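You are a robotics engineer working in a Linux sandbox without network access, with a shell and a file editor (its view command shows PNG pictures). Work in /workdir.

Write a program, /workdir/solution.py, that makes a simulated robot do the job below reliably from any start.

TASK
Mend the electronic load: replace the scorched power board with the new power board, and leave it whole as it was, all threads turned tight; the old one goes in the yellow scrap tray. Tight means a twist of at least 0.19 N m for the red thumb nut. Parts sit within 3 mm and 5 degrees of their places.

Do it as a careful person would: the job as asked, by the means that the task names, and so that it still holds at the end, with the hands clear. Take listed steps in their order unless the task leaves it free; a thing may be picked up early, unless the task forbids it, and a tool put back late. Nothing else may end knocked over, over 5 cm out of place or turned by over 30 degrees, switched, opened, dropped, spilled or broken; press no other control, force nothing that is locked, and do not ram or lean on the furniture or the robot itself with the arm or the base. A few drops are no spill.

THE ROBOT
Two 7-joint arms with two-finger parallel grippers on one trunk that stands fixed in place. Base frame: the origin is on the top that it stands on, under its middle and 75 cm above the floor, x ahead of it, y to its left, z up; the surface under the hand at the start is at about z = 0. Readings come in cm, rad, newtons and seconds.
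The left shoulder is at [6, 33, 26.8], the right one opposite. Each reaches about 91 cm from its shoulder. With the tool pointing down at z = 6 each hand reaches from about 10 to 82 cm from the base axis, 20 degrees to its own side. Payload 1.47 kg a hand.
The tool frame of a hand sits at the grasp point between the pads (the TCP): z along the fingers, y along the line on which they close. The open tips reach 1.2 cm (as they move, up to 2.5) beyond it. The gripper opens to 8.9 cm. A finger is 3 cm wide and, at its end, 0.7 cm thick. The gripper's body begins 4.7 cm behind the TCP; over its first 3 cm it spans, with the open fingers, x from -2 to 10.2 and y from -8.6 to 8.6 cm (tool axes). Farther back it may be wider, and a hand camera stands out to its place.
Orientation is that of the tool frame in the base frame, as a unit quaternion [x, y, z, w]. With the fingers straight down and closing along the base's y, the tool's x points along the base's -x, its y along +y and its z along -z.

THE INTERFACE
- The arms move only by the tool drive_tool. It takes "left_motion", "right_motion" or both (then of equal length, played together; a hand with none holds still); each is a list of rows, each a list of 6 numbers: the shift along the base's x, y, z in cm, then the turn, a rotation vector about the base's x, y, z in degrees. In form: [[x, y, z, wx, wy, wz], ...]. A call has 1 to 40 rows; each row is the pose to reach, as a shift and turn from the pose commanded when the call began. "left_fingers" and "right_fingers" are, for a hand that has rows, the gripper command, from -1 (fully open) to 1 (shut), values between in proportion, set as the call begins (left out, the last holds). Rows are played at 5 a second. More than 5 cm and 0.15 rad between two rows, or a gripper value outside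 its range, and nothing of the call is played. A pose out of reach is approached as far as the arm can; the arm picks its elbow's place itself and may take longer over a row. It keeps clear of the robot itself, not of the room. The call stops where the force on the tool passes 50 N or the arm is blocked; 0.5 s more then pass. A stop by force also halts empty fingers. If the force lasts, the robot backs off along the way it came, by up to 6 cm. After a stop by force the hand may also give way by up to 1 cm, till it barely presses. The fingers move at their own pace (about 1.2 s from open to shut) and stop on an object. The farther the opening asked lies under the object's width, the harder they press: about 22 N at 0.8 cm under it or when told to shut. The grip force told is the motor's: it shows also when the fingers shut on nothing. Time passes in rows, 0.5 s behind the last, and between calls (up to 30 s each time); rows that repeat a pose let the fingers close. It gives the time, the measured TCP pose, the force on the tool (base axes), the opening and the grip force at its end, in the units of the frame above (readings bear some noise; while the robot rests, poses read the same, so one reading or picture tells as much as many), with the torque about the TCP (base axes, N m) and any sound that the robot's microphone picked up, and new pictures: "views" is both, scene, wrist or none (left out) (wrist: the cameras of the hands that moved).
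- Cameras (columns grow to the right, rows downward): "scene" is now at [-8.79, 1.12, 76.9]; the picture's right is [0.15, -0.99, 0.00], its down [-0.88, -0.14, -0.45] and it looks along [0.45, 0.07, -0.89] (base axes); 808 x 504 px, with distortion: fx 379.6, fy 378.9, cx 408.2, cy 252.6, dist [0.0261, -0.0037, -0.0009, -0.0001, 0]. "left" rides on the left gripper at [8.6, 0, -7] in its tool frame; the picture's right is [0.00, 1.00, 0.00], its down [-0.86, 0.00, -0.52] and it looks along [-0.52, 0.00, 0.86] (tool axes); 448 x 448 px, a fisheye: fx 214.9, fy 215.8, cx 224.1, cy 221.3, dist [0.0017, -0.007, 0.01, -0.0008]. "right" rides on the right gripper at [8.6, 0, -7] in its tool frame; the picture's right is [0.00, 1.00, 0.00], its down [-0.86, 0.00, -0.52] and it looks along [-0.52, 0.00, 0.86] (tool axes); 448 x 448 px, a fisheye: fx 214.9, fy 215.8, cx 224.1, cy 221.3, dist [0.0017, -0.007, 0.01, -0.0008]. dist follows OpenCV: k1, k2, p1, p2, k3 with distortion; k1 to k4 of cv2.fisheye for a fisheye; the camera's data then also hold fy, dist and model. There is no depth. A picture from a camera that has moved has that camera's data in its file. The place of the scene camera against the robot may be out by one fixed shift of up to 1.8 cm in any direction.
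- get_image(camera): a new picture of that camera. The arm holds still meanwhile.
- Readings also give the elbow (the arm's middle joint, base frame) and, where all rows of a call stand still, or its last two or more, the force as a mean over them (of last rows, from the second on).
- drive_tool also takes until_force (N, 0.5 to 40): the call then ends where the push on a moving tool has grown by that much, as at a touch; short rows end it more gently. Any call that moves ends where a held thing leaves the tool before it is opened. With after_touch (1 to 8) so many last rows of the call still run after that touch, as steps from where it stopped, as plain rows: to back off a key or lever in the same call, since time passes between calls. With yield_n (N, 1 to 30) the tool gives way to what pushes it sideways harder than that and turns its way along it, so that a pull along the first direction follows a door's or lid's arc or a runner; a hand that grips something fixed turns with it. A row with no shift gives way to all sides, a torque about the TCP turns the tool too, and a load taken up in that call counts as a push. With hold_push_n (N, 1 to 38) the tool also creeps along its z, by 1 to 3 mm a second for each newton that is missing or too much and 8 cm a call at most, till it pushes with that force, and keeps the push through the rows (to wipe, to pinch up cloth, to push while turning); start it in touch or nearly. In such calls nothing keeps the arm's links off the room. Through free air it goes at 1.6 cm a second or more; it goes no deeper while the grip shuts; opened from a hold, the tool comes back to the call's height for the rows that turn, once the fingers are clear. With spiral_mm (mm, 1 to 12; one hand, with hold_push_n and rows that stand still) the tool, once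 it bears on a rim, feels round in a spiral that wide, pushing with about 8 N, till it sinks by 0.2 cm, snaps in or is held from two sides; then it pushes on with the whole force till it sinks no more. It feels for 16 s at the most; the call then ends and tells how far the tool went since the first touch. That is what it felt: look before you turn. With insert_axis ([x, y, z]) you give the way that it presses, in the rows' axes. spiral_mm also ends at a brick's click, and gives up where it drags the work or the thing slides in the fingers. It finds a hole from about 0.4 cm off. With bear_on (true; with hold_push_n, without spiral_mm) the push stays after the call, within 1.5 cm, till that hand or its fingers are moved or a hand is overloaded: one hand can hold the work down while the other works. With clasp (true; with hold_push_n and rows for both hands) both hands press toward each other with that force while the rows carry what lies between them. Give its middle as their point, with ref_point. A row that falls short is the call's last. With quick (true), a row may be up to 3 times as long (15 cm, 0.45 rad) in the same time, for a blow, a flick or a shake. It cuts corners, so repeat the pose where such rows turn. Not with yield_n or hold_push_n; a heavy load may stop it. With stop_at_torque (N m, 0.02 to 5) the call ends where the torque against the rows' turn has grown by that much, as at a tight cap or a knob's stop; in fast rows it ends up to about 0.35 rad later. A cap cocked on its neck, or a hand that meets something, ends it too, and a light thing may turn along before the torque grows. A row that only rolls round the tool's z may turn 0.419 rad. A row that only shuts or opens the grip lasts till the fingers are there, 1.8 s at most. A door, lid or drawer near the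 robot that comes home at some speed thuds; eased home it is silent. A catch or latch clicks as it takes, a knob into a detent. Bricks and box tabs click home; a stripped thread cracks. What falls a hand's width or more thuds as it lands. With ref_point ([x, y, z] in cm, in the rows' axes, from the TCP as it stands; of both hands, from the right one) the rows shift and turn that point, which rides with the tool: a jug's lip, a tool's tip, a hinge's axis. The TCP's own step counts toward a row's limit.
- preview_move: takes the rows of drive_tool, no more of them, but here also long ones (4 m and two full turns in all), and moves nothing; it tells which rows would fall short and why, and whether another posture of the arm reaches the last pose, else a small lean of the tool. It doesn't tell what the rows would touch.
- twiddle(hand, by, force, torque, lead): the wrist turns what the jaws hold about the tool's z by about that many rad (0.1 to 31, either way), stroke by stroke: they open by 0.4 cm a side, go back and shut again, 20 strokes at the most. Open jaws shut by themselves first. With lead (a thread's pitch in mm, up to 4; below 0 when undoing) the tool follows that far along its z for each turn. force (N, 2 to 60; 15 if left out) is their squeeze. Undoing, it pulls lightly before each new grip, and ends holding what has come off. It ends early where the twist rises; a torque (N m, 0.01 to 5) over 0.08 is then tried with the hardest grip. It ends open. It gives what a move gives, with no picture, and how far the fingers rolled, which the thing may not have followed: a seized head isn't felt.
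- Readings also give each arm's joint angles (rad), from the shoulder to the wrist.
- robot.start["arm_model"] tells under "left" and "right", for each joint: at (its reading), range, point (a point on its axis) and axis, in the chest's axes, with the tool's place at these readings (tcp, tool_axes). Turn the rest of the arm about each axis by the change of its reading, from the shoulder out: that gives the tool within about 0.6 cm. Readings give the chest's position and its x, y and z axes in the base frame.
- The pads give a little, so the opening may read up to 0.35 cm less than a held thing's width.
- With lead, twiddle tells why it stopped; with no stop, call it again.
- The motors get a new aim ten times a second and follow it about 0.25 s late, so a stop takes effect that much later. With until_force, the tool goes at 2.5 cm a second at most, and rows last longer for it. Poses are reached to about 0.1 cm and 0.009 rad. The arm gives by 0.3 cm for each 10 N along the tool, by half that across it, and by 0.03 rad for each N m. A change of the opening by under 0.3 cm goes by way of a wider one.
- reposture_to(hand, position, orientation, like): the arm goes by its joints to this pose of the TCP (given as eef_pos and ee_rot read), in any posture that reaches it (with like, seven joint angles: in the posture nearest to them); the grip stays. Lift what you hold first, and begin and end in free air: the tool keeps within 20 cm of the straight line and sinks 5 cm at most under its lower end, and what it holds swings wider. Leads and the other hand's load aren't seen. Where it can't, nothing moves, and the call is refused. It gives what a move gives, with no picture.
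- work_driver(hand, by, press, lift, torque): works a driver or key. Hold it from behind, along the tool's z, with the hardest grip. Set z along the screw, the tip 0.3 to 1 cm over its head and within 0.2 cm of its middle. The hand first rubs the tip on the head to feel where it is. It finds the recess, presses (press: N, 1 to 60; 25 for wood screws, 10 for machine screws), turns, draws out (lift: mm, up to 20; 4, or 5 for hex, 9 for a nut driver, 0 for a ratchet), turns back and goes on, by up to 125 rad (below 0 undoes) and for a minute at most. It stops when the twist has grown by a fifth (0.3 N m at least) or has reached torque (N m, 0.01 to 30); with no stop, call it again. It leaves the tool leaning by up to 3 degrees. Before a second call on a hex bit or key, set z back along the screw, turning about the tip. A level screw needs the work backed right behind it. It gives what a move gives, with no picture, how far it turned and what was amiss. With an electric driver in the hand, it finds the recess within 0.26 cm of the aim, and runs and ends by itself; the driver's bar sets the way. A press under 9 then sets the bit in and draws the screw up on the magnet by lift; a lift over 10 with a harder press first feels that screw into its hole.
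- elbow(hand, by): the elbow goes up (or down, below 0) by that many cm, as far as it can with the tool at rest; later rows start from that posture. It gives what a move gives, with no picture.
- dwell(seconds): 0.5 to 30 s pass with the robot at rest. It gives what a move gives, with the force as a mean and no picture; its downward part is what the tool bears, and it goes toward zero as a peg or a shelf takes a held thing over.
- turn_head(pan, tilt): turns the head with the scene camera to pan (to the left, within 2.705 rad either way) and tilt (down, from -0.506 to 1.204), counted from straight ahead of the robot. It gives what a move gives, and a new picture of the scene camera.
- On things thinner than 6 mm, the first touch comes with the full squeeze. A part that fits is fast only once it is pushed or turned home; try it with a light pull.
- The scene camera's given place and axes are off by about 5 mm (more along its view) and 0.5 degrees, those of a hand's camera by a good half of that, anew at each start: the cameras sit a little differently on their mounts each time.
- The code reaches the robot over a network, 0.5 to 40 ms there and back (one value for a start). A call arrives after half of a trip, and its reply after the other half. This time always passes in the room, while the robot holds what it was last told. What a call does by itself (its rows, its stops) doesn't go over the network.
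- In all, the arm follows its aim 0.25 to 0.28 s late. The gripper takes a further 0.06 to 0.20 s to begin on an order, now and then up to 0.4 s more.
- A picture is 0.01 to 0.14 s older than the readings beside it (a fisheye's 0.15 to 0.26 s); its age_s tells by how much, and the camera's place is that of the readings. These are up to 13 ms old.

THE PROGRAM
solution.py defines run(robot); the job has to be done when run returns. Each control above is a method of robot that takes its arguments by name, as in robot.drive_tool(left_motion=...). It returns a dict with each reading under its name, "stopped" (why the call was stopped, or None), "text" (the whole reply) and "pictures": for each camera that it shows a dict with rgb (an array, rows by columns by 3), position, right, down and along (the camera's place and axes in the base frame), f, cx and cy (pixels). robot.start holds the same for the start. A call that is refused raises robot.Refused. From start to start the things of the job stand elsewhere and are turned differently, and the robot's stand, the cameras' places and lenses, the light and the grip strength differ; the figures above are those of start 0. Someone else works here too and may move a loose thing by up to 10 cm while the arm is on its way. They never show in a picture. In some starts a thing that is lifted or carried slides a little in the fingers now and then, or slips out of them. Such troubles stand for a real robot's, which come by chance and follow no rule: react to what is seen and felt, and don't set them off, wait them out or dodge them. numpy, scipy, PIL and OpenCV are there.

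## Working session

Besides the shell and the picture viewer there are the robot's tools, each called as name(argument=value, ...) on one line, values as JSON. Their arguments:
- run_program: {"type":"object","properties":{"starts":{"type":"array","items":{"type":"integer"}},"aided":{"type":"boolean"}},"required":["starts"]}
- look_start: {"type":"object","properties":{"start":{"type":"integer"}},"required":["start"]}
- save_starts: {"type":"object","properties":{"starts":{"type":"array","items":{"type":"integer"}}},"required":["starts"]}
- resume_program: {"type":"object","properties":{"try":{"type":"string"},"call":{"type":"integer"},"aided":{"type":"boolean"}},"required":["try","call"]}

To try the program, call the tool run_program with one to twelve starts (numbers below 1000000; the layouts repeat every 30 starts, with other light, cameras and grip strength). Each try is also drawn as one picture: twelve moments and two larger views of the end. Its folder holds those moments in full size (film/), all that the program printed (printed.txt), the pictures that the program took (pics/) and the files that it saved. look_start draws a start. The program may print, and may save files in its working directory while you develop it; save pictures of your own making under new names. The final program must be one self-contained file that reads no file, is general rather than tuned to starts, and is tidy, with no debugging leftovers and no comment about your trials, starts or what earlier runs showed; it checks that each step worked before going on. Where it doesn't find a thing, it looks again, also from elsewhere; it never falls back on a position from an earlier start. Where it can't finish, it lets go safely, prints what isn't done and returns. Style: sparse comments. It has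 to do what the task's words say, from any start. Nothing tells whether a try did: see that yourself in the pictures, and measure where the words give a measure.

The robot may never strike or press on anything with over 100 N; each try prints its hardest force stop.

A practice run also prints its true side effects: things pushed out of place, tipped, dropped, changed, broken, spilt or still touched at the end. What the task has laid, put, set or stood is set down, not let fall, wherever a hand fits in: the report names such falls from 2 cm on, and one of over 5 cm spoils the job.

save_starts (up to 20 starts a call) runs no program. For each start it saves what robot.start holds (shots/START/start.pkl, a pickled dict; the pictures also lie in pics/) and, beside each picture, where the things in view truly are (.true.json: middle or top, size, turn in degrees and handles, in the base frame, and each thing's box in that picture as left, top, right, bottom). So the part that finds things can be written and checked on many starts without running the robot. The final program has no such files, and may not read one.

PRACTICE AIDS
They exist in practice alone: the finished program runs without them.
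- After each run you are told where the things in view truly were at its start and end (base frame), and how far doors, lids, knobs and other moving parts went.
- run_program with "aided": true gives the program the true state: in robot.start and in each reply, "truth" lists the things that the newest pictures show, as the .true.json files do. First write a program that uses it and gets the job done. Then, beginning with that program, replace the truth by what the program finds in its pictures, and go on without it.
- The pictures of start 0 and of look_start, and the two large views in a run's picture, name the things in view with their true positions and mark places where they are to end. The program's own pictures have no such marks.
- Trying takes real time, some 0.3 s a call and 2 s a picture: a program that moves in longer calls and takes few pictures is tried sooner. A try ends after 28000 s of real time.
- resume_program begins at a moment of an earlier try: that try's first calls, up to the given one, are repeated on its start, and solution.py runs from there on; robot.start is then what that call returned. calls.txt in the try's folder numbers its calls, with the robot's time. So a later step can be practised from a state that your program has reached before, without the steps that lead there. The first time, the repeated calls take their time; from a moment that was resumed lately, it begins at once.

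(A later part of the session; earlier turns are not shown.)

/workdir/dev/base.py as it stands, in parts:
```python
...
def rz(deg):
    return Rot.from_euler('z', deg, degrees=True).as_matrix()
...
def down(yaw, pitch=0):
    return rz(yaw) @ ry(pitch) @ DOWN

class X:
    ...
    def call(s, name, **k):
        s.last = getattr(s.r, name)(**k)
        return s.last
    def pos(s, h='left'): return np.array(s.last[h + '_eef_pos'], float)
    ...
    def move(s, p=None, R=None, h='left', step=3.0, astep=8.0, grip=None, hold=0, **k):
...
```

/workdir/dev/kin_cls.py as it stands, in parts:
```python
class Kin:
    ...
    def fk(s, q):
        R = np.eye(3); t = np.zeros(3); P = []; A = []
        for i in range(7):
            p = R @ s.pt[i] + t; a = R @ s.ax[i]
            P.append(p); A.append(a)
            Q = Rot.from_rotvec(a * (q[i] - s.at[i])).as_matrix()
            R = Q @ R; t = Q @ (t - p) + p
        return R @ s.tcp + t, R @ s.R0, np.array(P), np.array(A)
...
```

View /workdir/v/a.png

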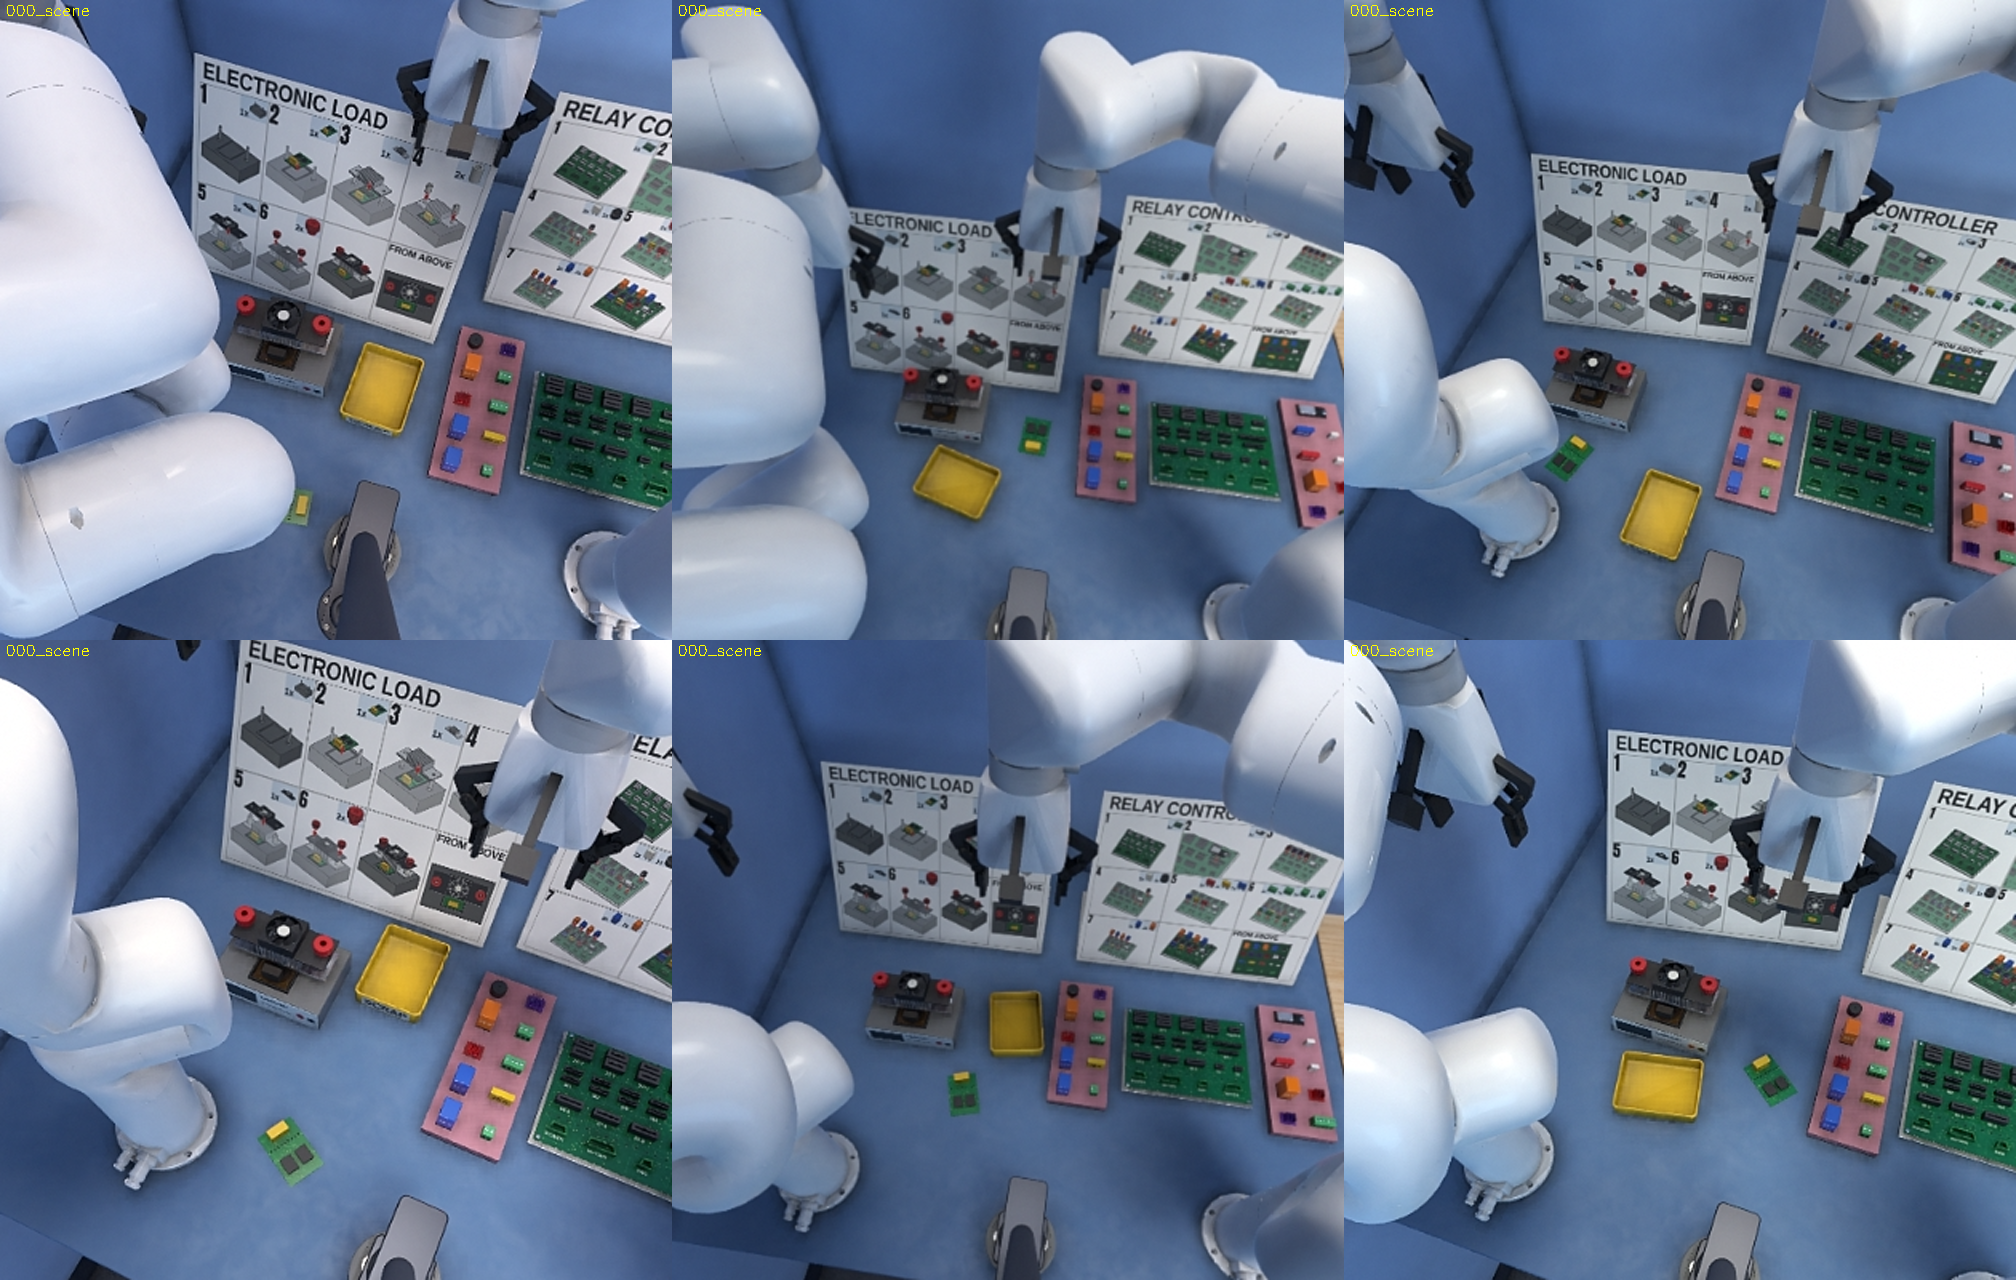

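```bash
cd /workdir; head -20 runs/007_start26/calls.txt | cut -c1-220; grep -n "sink" runs/007_start26/printed.txt | cut -c1-230 | head -30
mkdir -p src; cat > dev/rec.py <<'E'

# ---- practice recorder ----
import pickle as _pk
class _Rec:
    def __init__(s, robot):
        s._r = robot; s.start = robot.start; s.Refused = robot.Refused; s.log = []; s.shots = []; s.last = robot.start; s.tag = ''
    def __getattr__(s, name):
        f = getattr(s._r, name)
        def g(**k):
            r = f(**k)
            lite = {a: b for a, b in r.items() if a not in ('pictures', 'truth', 'text')}
            if name not in ('get_image', 'preview_move'): s.last = r
            s.log.append((name, k, lite if name != 'preview_move' else r['text'], s.tag))
            for cam in r.get('pictures') or {}:
                s.shots.append((s.tag, cam, {'pictures': r['pictures'], 'truth': r.get('truth'), 'call': len(s.log)}, {a: b for a, b in s.last.items() if a not in ('pictures', 'truth', 'text', 'arm_model')}))
            return r
        return g
    def save(s):
        _pk.dump(s.shots, open('shots.pkl', 'wb')); _pk.dump(s.log, open('log.pkl', 'wb'))
_run = run
def run(robot):
    r = _Rec(robot)
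    try: _run(r)
    finally: r.save()
E
cat > dev/e5.py <<'E'
np.set_printoptions(precision=3, suppress=True, linewidth=170)
def run(robot):
    x = X(robot); h = 'right'
    K = Kin(robot.start, 'left')
    q = np.array([1.57, 0, -1.57, 0.6, 0, 2.3, 2.7])
    p, R, _, _ = K.fk(q)
    c = x.pos(h); x.move([c[0], c[1], 37], None, h); x.move([34, -22, 37], down(0), h, step=4.5)
    x.call('reposture_to', hand='left', position=list(p), orientation=list(Rot.from_matrix(R).as_quat()), like=list(q))
    robot.tag = 'scene'; r = robot.turn_head(pan=0.35, tilt=1.12)
    tr = {t['name']: t for t in r['truth']}
    L = np.array(tr['cooling fan']['centre'][:2])
    st = dict(yaw=0.0)
    def go(p, yaw, lean=0, hold=2):
        n = int(abs(yaw - st['yaw']) // 150) + 1; p0 = x.pos(h); y0 = st['yaw']
        for i in range(1, n + 1):
            x.move(p0 + (np.array(p) - p0) * i / n, down(y0 + (yaw - y0) * i / n, lean), h, step=4, hold=hold if i == n else 0)
        st['yaw'] = yaw
        e = np.linalg.norm(x.pos(h) - p)
        if e > 0.4: print('short', p, yaw, lean, round(e, 2))
    def look(tag):
        robot.tag = tag; robot.get_image(camera=h)
    go([L[0] - 12, L[1] - 12, 32], 0, 0, 0)
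    go([L[0] - 2, L[1] - 2, 24], 0); look('high')
    for yaw, off, z in ((0, 1, 14), (-90, 2, 14), (-180, 3, 16), (-270, 2, 14), (-225, -2, 19), (-135, 0, 14.5), (-45, -3, 18), (30, 4, 17)):
        d = rz(yaw) @ [off, 0, 0]
        if np.hypot(L[0] + d[0] - 6, L[1] + d[1] + 33) > 68: d = d * 0
        go([L[0] + d[0], L[1] + d[1], z], yaw); look(f'cal {yaw}')
    go([L[0], L[1], 20], 0, 0, 0)
    for name in ('scrap', 'new power board'):
        t = tr.get(name)
        if t is None: print('no', name); continue
        c = np.array(t.get('centre', t.get('top'))[:2])
        go([max(c[0], 14), min(c[1], 22), 18], -60 if c[0] < 22 else 0); look(name)
    if tr['new power board']['centre'][1] < 6 and tr['new power board']['centre'][0] < 16:
        go([30, 0, 12], 0); robot.tag = 'prec'
        rng = np.random.default_rng(0)
        for rep in range(3):
            for mag in (0.02, 0.04, 0.07, 0.15, 0.4, 1.0):
                for i in range(4):
                    a = rng.uniform(0, 6.28)
                    x.call('drive_tool', right_motion=[[mag * math.cos(a), mag * math.sin(a), 0, 0, 0, 0]] * (1 + rep))
        robot.tag = 'desc'
        for n, dz in ((1, .15), (3, .15), (8, .15), (20, .15), (3, 1.0)):
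            for i in range(4):
                a = rng.uniform(0, 6.28)
                x.call('drive_tool', right_motion=[[math.cos(a) * .3, math.sin(a) * .3, 0, 0, 0, 0]])
                x.call('drive_tool', right_motion=[[0, 0, -dz * (j + 1), 0, 0, 0] for j in range(n)], until_force=4)
                x.call('drive_tool', right_motion=[[0, 0, dz * n, 0, 0, 0]])
E
cat dev/base.py dev/kin_cls.py dev/e5.py dev/rec.py > solution.py
```

```text
1 3.1 s reposture_to
2 6.0 s drive_tool
3 6.0 s get_image
4 9.4 s drive_tool
5 9.4 s get_image
6 12.8 s drive_tool
7 12.8 s get_image
8 18.0 s drive_tool
9 18.0 s get_image
10 22.0 s drive_tool
11 22.0 s get_image
12 23.4 s drive_tool
13 24.1 s drive_tool
14 24.8 s drive_tool
15 25.6 s drive_tool
16 26.7 s drive_tool
17 28.9 s drive_tool
18 30.0 s drive_tool
19 31.0 s drive_tool
20 33.1 s drive_tool
64:     pre sink [([37.4, 19.0, 6.5], -90.0, 0)]
65:grip sink t 377.2 p [37.36, 19.05, 8.24] F [-0.32, -1.27, 1.43] T [-0.28, 0.02, -0.04] open 6.2 27.3 []
66:     grip sink [([37.4, 19.0, 6.5], -90.0, 0)]
67:lift sink t 380.4 p [37.46, 19.0, 12.86] F [-0.07, -0.33, -1.3] T [-0.03, 0.0, -0.06] open 6.2 28.1 []
68:     lift sink [([37.5, 19.0, 11.1], -90.0, 0)]
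69:     carried sink [([26.1, 7.1, 2.0], -90.0, 0)]
70:set sink t 387.5 p [26.02, 7.04, 3.05] F [-0.4, 0.5, -1.4] T [0.01, 0.01, -0.02] open 6.2 27.6 []
71:     laid sink [([26.1, 7.1, 1.3], -90.0, 0)]
97:     pre sink [([26.1, 7.1, 1.3], -90.0, 0)]
98:grip sink t 474.0 p [26.02, 7.02, 2.92] F [0.05, -0.12, 0.21] T [0.0, 0.0, -0.01] open 6.22 27.4 []
99:     grip sink [([26.1, 7.0, 1.3], -90.0, 0)]
100:lift sink t 476.6 p [25.98, 6.97, 5.95] F [-0.19, 0.26, -1.45] T [-0.02, -0.03, 0.01] open 6.22 27.4 []
101:     lift sink [([26.0, 7.0, 4.3], -90.0, 0)]
103:     above sink [([26.0, 6.9, 1.3], -90.0, 0)]
104:fit sink t 487.7 p [37.38, 18.99, 7.65] F [-0.5, -0.5, 0.0] T [-0.01, 0.04, 0.0] open 0.01 22.8 []
105:     fit sink [([26.0, 6.9, 1.3], -90.0, 0)]
106:     fitted sink [([26.0, 6.9, 1.3], -90.0, 0)]
```

run_program(starts=[30,67,103,137,173,207,226,255,298,303,344,381], aided=true)

```text
start 30: the program ran to its end; ended at 182 s after 161 calls; force stops 0; side effects: none; picture: runs/008_start30/film.png
truly, at the start (base frame, cm): new power board middle [15.1, 5.9, 0.9], turned 93.0 degrees; heat sink middle [37.4, 19.0, 6.5], turned -90.0 degrees; cooling fan middle [37.4, 19.0, 9.0], turned -90.0 degrees; white spacer middle [37.4, 13.4, 6.9], turned -90.0 degrees; red thumb nut middle [37.4, 24.6, 9.4], turned -90.0 degrees; red thumb nut middle [37.4, 13.4, 9.4], turned -90.0 degrees; scorched power board middle [36.0, 19.0, 5.5], turned -90.0 degrees; scrap top [43.0, 4.0, 0.4], turned -90.0 degrees; orange cube relay middle [40.5, -8.9, 2.9], turned -90.0 degrees; round buzzer middle [45.5, -8.9, 1.9], turned -90.0 degrees; yellow scrap tray middle [43.0, 4.0, 1.4], turned -90.0 degrees; red driver module middle [35.5, -8.9,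 2.1], turned -90.0 degrees; purple driver module middle [45.5, -14.1, 2.1], turned -90.0 degrees; electronic load leaflet middle [62.6, 16.8, 13.3], turned -85.0 degrees; three-way terminal middle [40.5, -14.1, 2.1], turned -90.0 degrees; blue cube relay middle [30.5, -8.9, 2.9], turned -90.0 degrees
truly, at the end (base frame, cm): new power board middle [15.1, 5.9, 0.9], turned 93.0 degrees; heat sink middle [37.4, 19.0, 6.5], turned -90.0 degrees; cooling fan middle [37.4, 19.0, 9.0], turned -90.0 degrees; white spacer middle [37.4, 24.6, 6.9], turned -90.0 degrees; white spacer middle [37.4, 13.4, 6.9], turned -90.0 degrees; red thumb nut middle [37.4, 24.6, 9.4], turned -90.0 degrees; red thumb nut middle [37.4, 13.4, 9.4], turned -90.0 degrees; scorched power board middle [36.0, 19.0, 5.5], turned -90.0 degrees; scrap top [43.0, 4.0, 0.4], turned -90.0 degrees; blue cube relay middle [30.5, -8.9, 2.9], turned -90.0 degrees; blue cube relay middle [25.5, -8.9, 2.9], turned -90.0 degrees; red driver module middle [35.5, -8.9, 2.1], turned -90.0 degrees; yellow flat fuse middle [30.5, -14.1, 2.1], turned -90.0 degrees; orange cube relay middle [40.5, -8.9, 2.9], turned -90.0 degrees; foam pad middle [35.5, -11.5, 0.8], turned -90.0 degrees; two-way terminal middle [25.5, -14.1, 2.1], turned -90.0 degrees
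short [np.float64(35.4), np.float64(17.0), 24] 0 0 0.68
short [np.float64(15.1), np.float64(5.9), 18] -60 0 0.45
short [30, 0, 12] 0 0 0.41

start 67: the program ran to its end; ended at 40 s after 28 calls; force stops 0; side effects: none; picture: runs/008_start67/film.png
truly, at the start (base frame, cm): new power board middle [18.3, 29.5, 0.9], turned 71.0 degrees; heat sink middle [32.4, 29.0, 6.5], turned -90.0 degrees; cooling fan middle [32.4, 29.0, 9.0], turned -90.0 degrees; white spacer middle [32.4, 23.4, 6.9], turned -90.0 degrees; red thumb nut middle [32.4, 34.6, 9.4], turned -90.0 degrees; red thumb nut middle [32.4, 23.4, 9.4], turned -90.0 degrees; scorched power board middle [31.0, 29.0, 5.5], turned -90.0 degrees; scrap top [12.7, 11.0, 0.4], turned -94.0 degrees; orange cube relay middle [35.5, 1.1, 2.9], turned -90.0 degrees; round buzzer middle [40.5, 1.1, 1.9], turned -90.0 degrees; purple driver module middle [40.5, -4.1, 2.1], turned -90.0 degrees; red driver module middle [30.5, 1.1, 2.1], turned -90.0 degrees; three-way terminal middle [35.5, -4.1, 2.1], turned -90.0 degrees; blue cube relay middle [25.5, 1.1, 2.9], turned -90.0 degrees; four-way terminal middle [30.5, -4.1, 2.1], turned -90.0 degrees; foam pad middle [30.5, -1.5, 0.8], turned -90.0 degrees
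truly, at the end (base frame, cm): new power board middle [18.3, 29.5, 0.9], turned 71.0 degrees; heat sink middle [32.4, 29.0, 6.5], turned -90.0 degrees; cooling fan middle [32.4, 29.0, 9.0], turned -90.0 degrees; white spacer middle [32.4, 34.6, 6.9], turned -90.0 degrees; white spacer middle [32.4, 23.4, 6.9], turned -90.0 degrees; red thumb nut middle [32.4, 34.6, 9.4], turned -90.0 degrees; red thumb nut middle [32.4, 23.4, 9.4], turned -90.0 degrees; scorched power board middle [31.0, 29.0, 5.5], turned -90.0 degrees; scrap top [12.7, 11.0, 0.4], turned -94.0 degrees; yellow scrap tray middle [12.7, 11.0, 1.4], turned -94.0 degrees; blue cube relay middle [20.5, 1.1, 2.9], turned -90.0 degrees; electronic load middle [31.0, 29.0, 4.6], turned -90.0 degrees; blue cube relay middle [25.5, 1.1, 2.9], turned -90.0 degrees; red driver module middle [30.5, 1.1, 2.1], turned -90.0 degrees; two-way terminal middle [20.5, -4.1, 2.1], turned -90.0 degrees; yellow flat fuse middle [25.5, -4.1, 2.1], turned -90.0 degrees
short [np.float64(18.3), 22, 18] -60 0 4.31

start 103: the program ran to its end; ended at 42 s after 28 calls; force stops 0; side effects: none; picture: runs/008_start103/film.png
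truly, at the start (base frame, cm): new power board middle [16.2, 7.5, 0.9], turned -10.0 degrees; heat sink middle [37.4, 19.0, 6.5], turned -90.0 degrees; cooling fan middle [37.4, 19.0, 9.0], turned -90.0 degrees; red thumb nut middle [37.4, 24.6, 9.4], turned -90.0 degrees; red thumb nut middle [37.4, 13.4, 9.4], turned -90.0 degrees; scorched power board middle [36.0, 19.0, 5.5], turned -90.0 degrees; scrap top [43.0, 4.0, 0.4], turned -90.0 degrees; orange cube relay middle [40.5, -8.9, 2.9], turned -90.0 degrees; round buzzer middle [45.5, -8.9, 1.9], turned -90.0 degrees; yellow scrap tray middle [43.0, 4.0, 1.4], turned -90.0 degrees; electronic load middle [36.0, 19.0, 4.6], turned -90.0 degrees; red driver module middle [35.5, -8.9, 2.1], turned -90.0 degrees; purple driver module middle [45.5, -14.1, 2.1], turned -90.0 degrees; three-way terminal middle [40.5, -14.1, 2.1], turned -90.0 degrees; blue cube relay middle [30.5, -8.9, 2.9], turned -90.0 degrees; four-way terminal middle [35.5, -14.1, 2.1], turned -90.0 degrees
truly, at the end (base frame, cm): new power board middle [16.2, 7.5, 0.9], turned -10.0 degrees; heat sink middle [37.4, 19.0, 6.5], turned -90.0 degrees; cooling fan middle [37.4, 19.0, 9.0], turned -90.0 degrees; white spacer middle [37.4, 24.6, 6.9], turned -90.0 degrees; white spacer middle [37.4, 13.4, 6.9], turned -90.0 degrees; red thumb nut middle [37.4, 24.6, 9.4], turned -90.0 degrees; red thumb nut middle [37.4, 13.4, 9.4], turned -90.0 degrees; scorched power board middle [36.0, 19.0, 5.5], turned -90.0 degrees; scrap top [43.0, 4.0, 0.4], turned -90.0 degrees; blue cube relay middle [25.5, -8.9, 2.9], turned -90.0 degrees; blue cube relay middle [30.5, -8.9, 2.9], turned -90.0 degrees; electronic load middle [36.0, 19.0, 4.6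], turned -90.0 degrees; two-way terminal middle [25.5, -14.1, 2.1], turned -90.0 degrees; red driver module middle [35.5, -8.9, 2.1], turned -90.0 degrees; yellow flat fuse middle [30.5, -14.1, 2.1], turned -90.0 degrees; yellow scrap tray middle [43.0, 4.0, 1.4], turned -90.0 degrees

start 137: the program ran to its end; ended at 41 s after 28 calls; force stops 0; side effects: none; picture: runs/008_start137/film.png
truly, at the start (base frame, cm): new power board middle [3.3, 17.0, 0.9], turned -131.0 degrees; heat sink middle [27.4, 19.0, 6.5], turned -90.0 degrees; cooling fan middle [27.4, 19.0, 9.0], turned -90.0 degrees; white spacer middle [27.4, 13.4, 6.9], turned -90.0 degrees; red thumb nut middle [27.4, 24.6, 9.4], turned -90.0 degrees; red thumb nut middle [27.4, 13.4, 9.4], turned -90.0 degrees; scorched power board middle [26.0, 19.0, 5.5], turned -90.0 degrees; scrap top [33.0, 4.0, 0.4], turned -90.0 degrees; electronic load leaflet middle [57.8, 16.2, 13.3], turned -91.0 degrees; yellow scrap tray middle [33.0, 4.0, 1.4], turned -90.0 degrees; round buzzer middle [35.5, -8.9, 1.9], turned -90.0 degrees; orange cube relay middle [30.5, -8.9, 2.9], turned -90.0 degrees; purple driver module middle [35.5, -14.1, 2.1], turned -90.0 degrees; three-way terminal middle [30.5, -14.1, 2.1], turned -90.0 degrees; red driver module middle [25.5, -8.9, 2.1], turned -90.0 degrees; electronic load middle [26.0, 19.0, 4.6], turned -90.0 degrees
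truly, at the end (base frame, cm): new power board middle [3.3, 17.0, 0.9], turned -131.0 degrees; heat sink middle [27.4, 19.0, 6.5], turned -90.0 degrees; cooling fan middle [27.4, 19.0, 9.0], turned -90.0 degrees; red thumb nut middle [27.4, 24.6, 9.4], turned -90.0 degrees; red thumb nut middle [27.4, 13.4, 9.4], turned -90.0 degrees; scorched power board middle [26.0, 19.0, 5.5], turned -90.0 degrees; scrap top [33.0, 4.0, 0.4], turned -90.0 degrees; electronic load middle [26.0, 19.0, 4.6], turned -90.0 degrees; yellow scrap tray middle [33.0, 4.0, 1.4], turned -90.0 degrees; blue cube relay middle [15.5, -8.9, 2.9], turned -90.0 degrees; blue cube relay middle [20.5, -8.9, 2.9], turned -90.0 degrees; red driver module middle [25.5, -8.9, 2.1], turned -90.0 degrees; orange cube relay middle [30.5, -8.9, 2.9], turned -90.0 degrees; foam pad middle [25.5, -11.5, 0.8], turned -90.0 degrees; yellow flat fuse middle [20.5, -14.1, 2.1], turned -90.0 degrees; two-way terminal middle [15.5, -14.1, 2.1], turned -90.0 degrees
short [14, np.float64(17.0), 18] -60 0 4.61

start 173: the program ran to its end; ended at 40 s after 28 calls; force stops 0; side effects: none; picture: runs/008_start173/film.png
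truly, at the start (base frame, cm): new power board middle [3.6, 12.1, 0.9], turned 6.0 degrees; heat sink middle [27.4, 19.0, 6.5], turned -90.0 degrees; cooling fan middle [27.4, 19.0, 9.0], turned -90.0 degrees; white spacer middle [27.4, 13.4, 6.9], turned -90.0 degrees; red thumb nut middle [27.4, 24.6, 9.4], turned -90.0 degrees; red thumb nut middle [27.4, 13.4, 9.4], turned -90.0 degrees; scorched power board middle [26.0, 19.0, 5.5], turned -90.0 degrees; scrap top [24.0, 3.0, 0.4], turned -94.0 degrees; electronic load leaflet middle [45.3, 17.3, 13.3], turned -94.0 degrees; round buzzer middle [35.5, -8.9, 1.9], turned -90.0 degrees; orange cube relay middle [30.5, -8.9, 2.9], turned -90.0 degrees; purple driver module middle [35.5, -14.1, 2.1], turned -90.0 degrees; three-way terminal middle [30.5, -14.1, 2.1], turned -90.0 degrees; red driver module middle [25.5, -8.9, 2.1], turned -90.0 degrees; yellow scrap tray middle [24.0, 3.0, 1.4], turned -94.0 degrees; four-way terminal middle [25.5, -14.1, 2.1], turned -90.0 degrees
truly, at the end (base frame, cm): new power board middle [3.6, 12.1, 0.9], turned 6.0 degrees; heat sink middle [27.4, 19.0, 6.5], turned -90.0 degrees; cooling fan middle [27.4, 19.0, 9.0], turned -90.0 degrees; white spacer middle [27.4, 24.6, 6.9], turned -90.0 degrees; red thumb nut middle [27.4, 24.6, 9.4], turned -90.0 degrees; red thumb nut middle [27.4, 13.4, 9.4], turned -90.0 degrees; scorched power board middle [26.0, 19.0, 5.5], turned -90.0 degrees; scrap top [24.0, 3.0, 0.4], turned -94.0 degrees; electronic load middle [26.0, 19.0, 4.6], turned -90.0 degrees; yellow scrap tray middle [24.0, 3.0, 1.4], turned -94.0 degrees; blue cube relay middle [15.5, -8.9, 2.9], turned -90.0 degrees; blue cube relay middle [20.5, -8.9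, 2.9], turned -90.0 degrees; red driver module middle [25.5, -8.9, 2.1], turned -90.0 degrees; two-way terminal middle [15.5, -14.1, 2.1], turned -90.0 degrees; orange cube relay middle [30.5, -8.9, 2.9], turned -90.0 degrees; yellow flat fuse middle [20.5, -14.1, 2.1], turned -90.0 degrees

start 207: the program ran to its end; ended at 42 s after 28 calls; force stops 0; side effects: none; picture: runs/008_start207/film.png
truly, at the start (base frame, cm): new power board middle [33.8, 1.6, 0.9], turned -94.0 degrees; heat sink middle [37.4, 19.0, 6.5], turned -90.0 degrees; cooling fan middle [37.4, 19.0, 9.0], turned -90.0 degrees; white spacer middle [37.4, 13.4, 6.9], turned -90.0 degrees; red thumb nut middle [37.4, 24.6, 9.4], turned -90.0 degrees; red thumb nut middle [37.4, 13.4, 9.4], turned -90.0 degrees; scorched power board middle [36.0, 19.0, 5.5], turned -90.0 degrees; scrap top [22.0, 13.8, 0.4], turned 164.0 degrees; round buzzer middle [45.5, -8.9, 1.9], turned -90.0 degrees; orange cube relay middle [40.5, -8.9, 2.9], turned -90.0 degrees; electronic load leaflet middle [53.5, 19.1, 13.3], turned -90.0 degrees; purple driver module middle [45.5, -14.1, 2.1], turned -90.0 degrees; red driver module middle [35.5, -8.9, 2.1], turned -90.0 degrees; three-way terminal middle [40.5, -14.1, 2.1], turned -90.0 degrees; blue cube relay middle [30.5, -8.9, 2.9], turned -90.0 degrees; four-way terminal middle [35.5, -14.1, 2.1], turned -90.0 degrees
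truly, at the end (base frame, cm): new power board middle [33.8, 1.6, 0.9], turned -94.0 degrees; heat sink middle [37.4, 19.0, 6.5], turned -90.0 degrees; cooling fan middle [37.4, 19.0, 9.0], turned -90.0 degrees; white spacer middle [37.4, 13.4, 6.9], turned -90.0 degrees; red thumb nut middle [37.4, 24.6, 9.4], turned -90.0 degrees; red thumb nut middle [37.4, 13.4, 9.4], turned -90.0 degrees; scorched power board middle [36.0, 19.0, 5.5], turned -90.0 degrees; scrap top [22.0, 13.8, 0.4], turned 164.0 degrees; blue cube relay middle [30.5, -8.9, 2.9], turned -90.0 degrees; red driver module middle [35.5, -8.9, 2.1], turned -90.0 degrees; orange cube relay middle [40.5, -8.9, 2.9], turned -90.0 degrees; blue cube relay middle [25.5, -8.9, 2.9], turned -90.0 degrees; foam pad middle [35.5, -11.5, 0.8], turned -90.0 degrees; yellow flat fuse middle [30.5, -14.1, 2.1], turned -90.0 degrees; round buzzer middle [45.5, -8.9, 1.9], turned -90.0 degrees; four-way terminal middle [35.5, -14.1, 2.1], turned -90.0 degrees

start 226: the program ran to its end; ended at 40 s after 28 calls; force stops 0; side effects: none; picture: runs/008_start226/film.png
truly, at the start (base frame, cm): new power board middle [22.4, 12.9, 0.9], turned 106.0 degrees; heat sink middle [37.4, 24.0, 6.5], turned -90.0 degrees; cooling fan middle [37.4, 24.0, 9.0], turned -90.0 degrees; white spacer middle [37.4, 18.4, 6.9], turned -90.0 degrees; red thumb nut middle [37.4, 29.6, 9.4], turned -90.0 degrees; red thumb nut middle [37.4, 18.4, 9.4], turned -90.0 degrees; scorched power board middle [36.0, 24.0, 5.5], turned -90.0 degrees; scrap top [37.1, 5.8, 0.4], turned 100.0 degrees; orange cube relay middle [40.5, -3.9, 2.9], turned -90.0 degrees; round buzzer middle [45.5, -3.9, 1.9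], turned -90.0 degrees; yellow scrap tray middle [37.1, 5.8, 1.4], turned 100.0 degrees; red driver module middle [35.5, -3.9, 2.1], turned -90.0 degrees; purple driver module middle [45.5, -9.1, 2.1], turned -90.0 degrees; three-way terminal middle [40.5, -9.1, 2.1], turned -90.0 degrees; blue cube relay middle [30.5, -3.9, 2.9], turned -90.0 degrees; electronic load leaflet middle [64.2, 24.1, 13.3], turned -90.0 degrees
truly, at the end (base frame, cm): new power board middle [22.4, 12.9, 0.9], turned 106.0 degrees; heat sink middle [37.4, 24.0, 6.5], turned -90.0 degrees; cooling fan middle [37.4, 24.0, 9.0], turned -90.0 degrees; white spacer middle [37.4, 18.4, 6.9], turned -90.0 degrees; red thumb nut middle [37.4, 29.6, 9.4], turned -90.0 degrees; red thumb nut middle [37.4, 18.4, 9.4], turned -90.0 degrees; scorched power board middle [36.0, 24.0, 5.5], turned -90.0 degrees; scrap top [37.1, 5.8, 0.4], turned 100.0 degrees; blue cube relay middle [25.5, -3.9, 2.9], turned -90.0 degrees; electronic load middle [36.0, 24.0, 4.6], turned -90.0 degrees; yellow scrap tray middle [37.1, 5.8, 1.4], turned 100.0 degrees; blue cube relay middle [30.5, -3.9, 2.9], turned -90.0 degrees; red driver module middle [35.5, -3.9, 2.1], turned -90.0 degrees; two-way terminal middle [25.5, -9.1, 2.1], turned -90.0 degrees; yellow flat fuse middle [30.5, -9.1, 2.1], turned -90.0 degrees; orange cube relay middle [40.5, -3.9, 2.9], turned -90.0 degrees

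start 255: the program ran to its end; ended at 44 s after 28 calls; force stops 0; side effects: none; picture: runs/008_start255/film.png
truly, at the start (base frame, cm): new power board middle [9.0, 17.2, 0.9], turned 150.0 degrees; heat sink middle [32.4, 29.0, 6.5], turned -90.0 degrees; cooling fan middle [32.4, 29.0, 9.0], turned -90.0 degrees; white spacer middle [32.4, 23.4, 6.9], turned -90.0 degrees; red thumb nut middle [32.4, 34.6, 9.4], turned -90.0 degrees; red thumb nut middle [32.4, 23.4, 9.4], turned -90.0 degrees; scorched power board middle [31.0, 29.0, 5.5], turned -90.0 degrees; scrap top [38.0, 14.0, 0.4], turned -90.0 degrees; round buzzer middle [40.5, 1.1, 1.9], turned -90.0 degrees; orange cube relay middle [35.5, 1.1, 2.9], turned -90.0 degrees; purple driver module middle [40.5, -4.1, 2.1], turned -90.0 degrees; three-way terminal middle [35.5, -4.1, 2.1], turned -90.0 degrees; yellow scrap tray middle [38.0, 14.0, 1.4], turned -90.0 degrees; electronic load leaflet middle [56.2, 26.6, 13.3], turned -88.0 degrees; red driver module middle [30.5, 1.1, 2.1], turned -90.0 degrees; four-way terminal middle [30.5, -4.1, 2.1], turned -90.0 degrees
truly, at the end (base frame, cm): new power board middle [9.0, 17.2, 0.9], turned 150.0 degrees; heat sink middle [32.4, 29.0, 6.5], turned -90.0 degrees; cooling fan middle [32.4, 29.0, 9.0], turned -90.0 degrees; white spacer middle [32.4, 34.6, 6.9], turned -90.0 degrees; white spacer middle [32.4, 23.4, 6.9], turned -90.0 degrees; red thumb nut middle [32.4, 34.6, 9.4], turned -90.0 degrees; red thumb nut middle [32.4, 23.4, 9.4], turned -90.0 degrees; scorched power board middle [31.0, 29.0, 5.5], turned -90.0 degrees; scrap top [38.0, 14.0, 0.4], turned -90.0 degrees; blue cube relay middle [20.5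, 1.1, 2.9], turned -90.0 degrees; blue cube relay middle [25.5, 1.1, 2.9], turned -90.0 degrees; electronic load middle [31.0, 29.0, 4.6], turned -90.0 degrees; two-way terminal middle [20.5, -4.1, 2.1], turned -90.0 degrees; red driver module middle [30.5, 1.1, 2.1], turned -90.0 degrees; yellow flat fuse middle [25.5, -4.1, 2.1], turned -90.0 degrees; yellow scrap tray middle [38.0, 14.0, 1.4], turned -90.0 degrees
short [14, np.float64(17.2), 18] -60 0 1.43

start 298: the program ran to its end; ended at 41 s after 28 calls; force stops 1, the hardest at 50 N; side effects: none; picture: runs/008_start298/film.png
truly, at the start (base frame, cm): new power board middle [1.1, 12.2, 0.9], turned 51.0 degrees; heat sink middle [27.4, 19.0, 6.5], turned -90.0 degrees; cooling fan middle [27.4, 19.0, 9.0], turned -90.0 degrees; red thumb nut middle [27.4, 24.6, 9.4], turned -90.0 degrees; red thumb nut middle [27.4, 13.4, 9.4], turned -90.0 degrees; scorched power board middle [26.0, 19.0, 5.5], turned -90.0 degrees; scrap top [33.0, 4.0, 0.4], turned -90.0 degrees; electronic load leaflet middle [53.2, 15.0, 13.3], turned -98.0 degrees; yellow scrap tray middle [33.0, 4.0, 1.4], turned -90.0 degrees; electronic load middle [26.0, 19.0, 4.6], turned -90.0 degrees; orange cube relay middle [30.5, -8.9, 2.9], turned -90.0 degrees; round buzzer middle [35.5, -8.9, 1.9], turned -90.0 degrees; red driver module middle [25.5, -8.9, 2.1], turned -90.0 degrees; purple driver module middle [35.5, -14.1, 2.1], turned -90.0 degrees; three-way terminal middle [30.5, -14.1, 2.1], turned -90.0 degrees; blue cube relay middle [20.5, -8.9, 2.9], turned -90.0 degrees
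truly, at the end (base frame, cm): new power board middle [1.1, 12.2, 0.9], turned 51.0 degrees; heat sink middle [27.4, 19.0, 6.5], turned -90.0 degrees; cooling fan middle [27.4, 19.0, 9.0], turned -90.0 degrees; white spacer middle [27.4, 24.6, 6.9], turned -90.0 degrees; red thumb nut middle [27.4, 24.6, 9.4], turned -90.0 degrees; red thumb nut middle [27.4, 13.4, 9.4], turned -90.0 degrees; scorched power board middle [26.0, 19.0, 5.5], turned -90.0 degrees; scrap top [33.0, 4.0, 0.4], turned -90.0 degrees; electronic load middle [26.0, 19.0, 4.6], turned -90.0 degrees; blue cube relay middle [15.5, -8.9, 2.9], turned -90.0 degrees; yellow scrap tray middle [33.0, 4.0, 1.4], turned -90.0 degrees; blue cube relay middle [20.5, -8.9, 2.9], turned -90.0 degrees; red driver module middle [25.5, -8.9, 2.1], turned -90.0 degrees; orange cube relay middle [30.5, -8.9, 2.9], turned -90.0 degrees; two-way terminal middle [15.5, -14.1, 2.1], turned -90.0 degrees; foam pad middle [25.5, -11.5, 0.8], turned -90.0 degrees
short [14, np.float64(12.2), 18] -60 0 2.5

start 303: the program ran to its end; ended at 40 s after 28 calls; force stops 0; side effects: none; picture: runs/008_start303/film.png
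truly, at the start (base frame, cm): new power board middle [30.1, 0.7, 0.9], turned 139.0 degrees; heat sink middle [37.4, 19.0, 6.5], turned -90.0 degrees; cooling fan middle [37.4, 19.0, 9.0], turned -90.0 degrees; red thumb nut middle [37.4, 24.6, 9.4], turned -90.0 degrees; red thumb nut middle [37.4, 13.4, 9.4], turned -90.0 degrees; scorched power board middle [36.0, 19.0, 5.5], turned -90.0 degrees; scrap top [22.9, 16.3, 0.4], turned -169.0 degrees; orange cube relay middle [40.5, -8.9, 2.9], turned -90.0 degrees; red driver module middle [35.5, -8.9, 2.1], turned -90.0 degrees; blue cube relay middle [30.5, -8.9, 2.9], turned -90.0 degrees; round buzzer middle [45.5, -8.9, 1.9], turned -90.0 degrees; electronic load middle [36.0, 19.0, 4.6], turned -90.0 degrees; blue cube relay middle [25.5, -8.9, 2.9], turned -90.0 degrees; three-way terminal middle [40.5, -14.1, 2.1], turned -90.0 degrees; foam pad middle [35.5, -11.5, 0.8], turned -90.0 degrees; four-way terminal middle [35.5, -14.1, 2.1], turned -90.0 degrees
truly, at the end (base frame, cm): new power board middle [30.1, 0.7, 0.9], turned 139.0 degrees; heat sink middle [37.4, 19.0, 6.5], turned -90.0 degrees; cooling fan middle [37.4, 19.0, 9.0], turned -90.0 degrees; white spacer middle [37.4, 13.4, 6.9], turned -90.0 degrees; red thumb nut middle [37.4, 24.6, 9.4], turned -90.0 degrees; red thumb nut middle [37.4, 13.4, 9.4], turned -90.0 degrees; scorched power board middle [36.0, 19.0, 5.5], turned -90.0 degrees; scrap top [22.9, 16.3, 0.4], turned -169.0 degrees; blue cube relay middle [30.5, -8.9, 2.9], turned -90.0 degrees; blue cube relay middle [25.5, -8.9, 2.9], turned -90.0 degrees; red driver module middle [35.5, -8.9, 2.1], turned -90.0 degrees; orange cube relay middle [40.5, -8.9, 2.9],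 turned -90.0 degrees; yellow flat fuse middle [30.5, -14.1, 2.1], turned -90.0 degrees; foam pad middle [35.5, -11.5, 0.8], turned -90.0 degrees; two-way terminal middle [25.5, -14.1, 2.1], turned -90.0 degrees; four-way terminal middle [35.5, -14.1, 2.1], turned -90.0 degrees

start 344: the program ran to its end; ended at 42 s after 28 calls; force stops 0; side effects: none; picture: runs/008_start344/film.png
truly, at the start (base frame, cm): new power board middle [33.9, 3.8, 0.9], turned -106.0 degrees; heat sink middle [37.4, 19.0, 6.5], turned -90.0 degrees; cooling fan middle [37.4, 19.0, 9.0], turned -90.0 degrees; red thumb nut middle [37.4, 24.6, 9.4], turned -90.0 degrees; red thumb nut middle [37.4, 13.4, 9.4], turned -90.0 degrees; scorched power board middle [36.0, 19.0, 5.5], turned -90.0 degrees; scrap top [21.9, 14.3, 0.4], turned 89.0 degrees; orange cube relay middle [40.5, -8.9, 2.9], turned -90.0 degrees; round buzzer middle [45.5, -8.9, 1.9], turned -90.0 degrees; red driver module middle [35.5, -8.9, 2.1], turned -90.0 degrees; purple driver module middle [45.5, -14.1, 2.1], turned -90.0 degrees; three-way terminal middle [40.5, -14.1, 2.1], turned -90.0 degrees; blue cube relay middle [30.5, -8.9, 2.9], turned -90.0 degrees; electronic load middle [36.0, 19.0, 4.6], turned -90.0 degrees; electronic load leaflet middle [61.7, 24.0, 13.3], turned -93.0 degrees; four-way terminal middle [35.5, -14.1, 2.1], turned -90.0 degrees
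truly, at the end (base frame, cm): new power board middle [33.9, 3.8, 0.9], turned -106.0 degrees; heat sink middle [37.4, 19.0, 6.5], turned -90.0 degrees; cooling fan middle [37.4, 19.0, 9.0], turned -90.0 degrees; white spacer middle [37.4, 13.4, 6.9], turned -90.0 degrees; red thumb nut middle [37.4, 24.6, 9.4], turned -90.0 degrees; red thumb nut middle [37.4, 13.4, 9.4], turned -90.0 degrees; scorched power board middle [36.0, 19.0, 5.5], turned -90.0 degrees; scrap top [21.9, 14.3, 0.4], turned 89.0 degrees; blue cube relay middle [30.5, -8.9, 2.9], turned -90.0 degrees; red driver module middle [35.5, -8.9, 2.1], turned -90.0 degrees; orange cube relay middle [40.5, -8.9, 2.9], turned -90.0 degrees; blue cube relay middle [25.5, -8.9, 2.9], turned -90.0 degrees; electronic load middle [36.0, 19.0, 4.6], turned -90.0 degrees; foam pad middle [35.5, -11.5, 0.8], turned -90.0 degrees; round buzzer middle [45.5, -8.9, 1.9], turned -90.0 degrees; yellow scrap tray middle [21.9, 14.3, 1.4], turned 89.0 degrees

start 381: the program ran to its end; ended at 41 s after 28 calls; force stops 0; side effects: none; picture: runs/008_start381/film.png
truly, at the start (base frame, cm): new power board middle [17.8, 20.9, 0.9], turned 16.0 degrees; heat sink middle [37.4, 19.0, 6.5], turned -90.0 degrees; cooling fan middle [37.4, 19.0, 9.0], turned -90.0 degrees; red thumb nut middle [37.4, 24.6, 9.4], turned -90.0 degrees; red thumb nut middle [37.4, 13.4, 9.4], turned -90.0 degrees; scorched power board middle [36.0, 19.0, 5.5], turned -90.0 degrees; scrap top [43.0, 4.0, 0.4], turned -90.0 degrees; orange cube relay middle [40.5, -8.9, 2.9], turned -90.0 degrees; yellow scrap tray middle [43.0, 4.0, 1.4], turned -90.0 degrees; round buzzer middle [45.5, -8.9, 1.9],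 turned -90.0 degrees; red driver module middle [35.5, -8.9, 2.1], turned -90.0 degrees; purple driver module middle [45.5, -14.1, 2.1], turned -90.0 degrees; three-way terminal middle [40.5, -14.1, 2.1], turned -90.0 degrees; blue cube relay middle [30.5, -8.9, 2.9], turned -90.0 degrees; four-way terminal middle [35.5, -14.1, 2.1], turned -90.0 degrees; electronic load middle [36.0, 19.0, 4.6], turned -90.0 degrees
truly, at the end (base frame, cm): new power board middle [17.8, 20.9, 0.9], turned 16.0 degrees; heat sink middle [37.4, 19.0, 6.5], turned -90.0 degrees; cooling fan middle [37.4, 19.0, 9.0], turned -90.0 degrees; white spacer middle [37.4, 24.6, 6.9], turned -90.0 degrees; white spacer middle [37.4, 13.4, 6.9], turned -90.0 degrees; red thumb nut middle [37.4, 24.6, 9.4], turned -90.0 degrees; red thumb nut middle [37.4, 13.4, 9.4], turned -90.0 degrees; scorched power board middle [36.0, 19.0, 5.5], turned -90.0 degrees; scrap top [43.0, 4.0, 0.4], turned -90.0 degrees; electronic load middle [36.0, 19.0, 4.6], turned -90.0 degrees; blue cube relay middle [25.5, -8.9, 2.9], turned -90.0 degrees; yellow scrap tray middle [43.0, 4.0, 1.4], turned -90.0 degrees; blue cube relay middle [30.5, -8.9, 2.9], turned -90.0 degrees; red driver module middle [35.5, -8.9, 2.1], turned -90.0 degrees; two-way terminal middle [25.5, -14.1, 2.1], turned -90.0 degrees; orange cube relay middle [40.5, -8.9, 2.9], turned -90.0 degrees
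short [np.float64(17.8), np.float64(20.9), 18] -60 0 3.16
```

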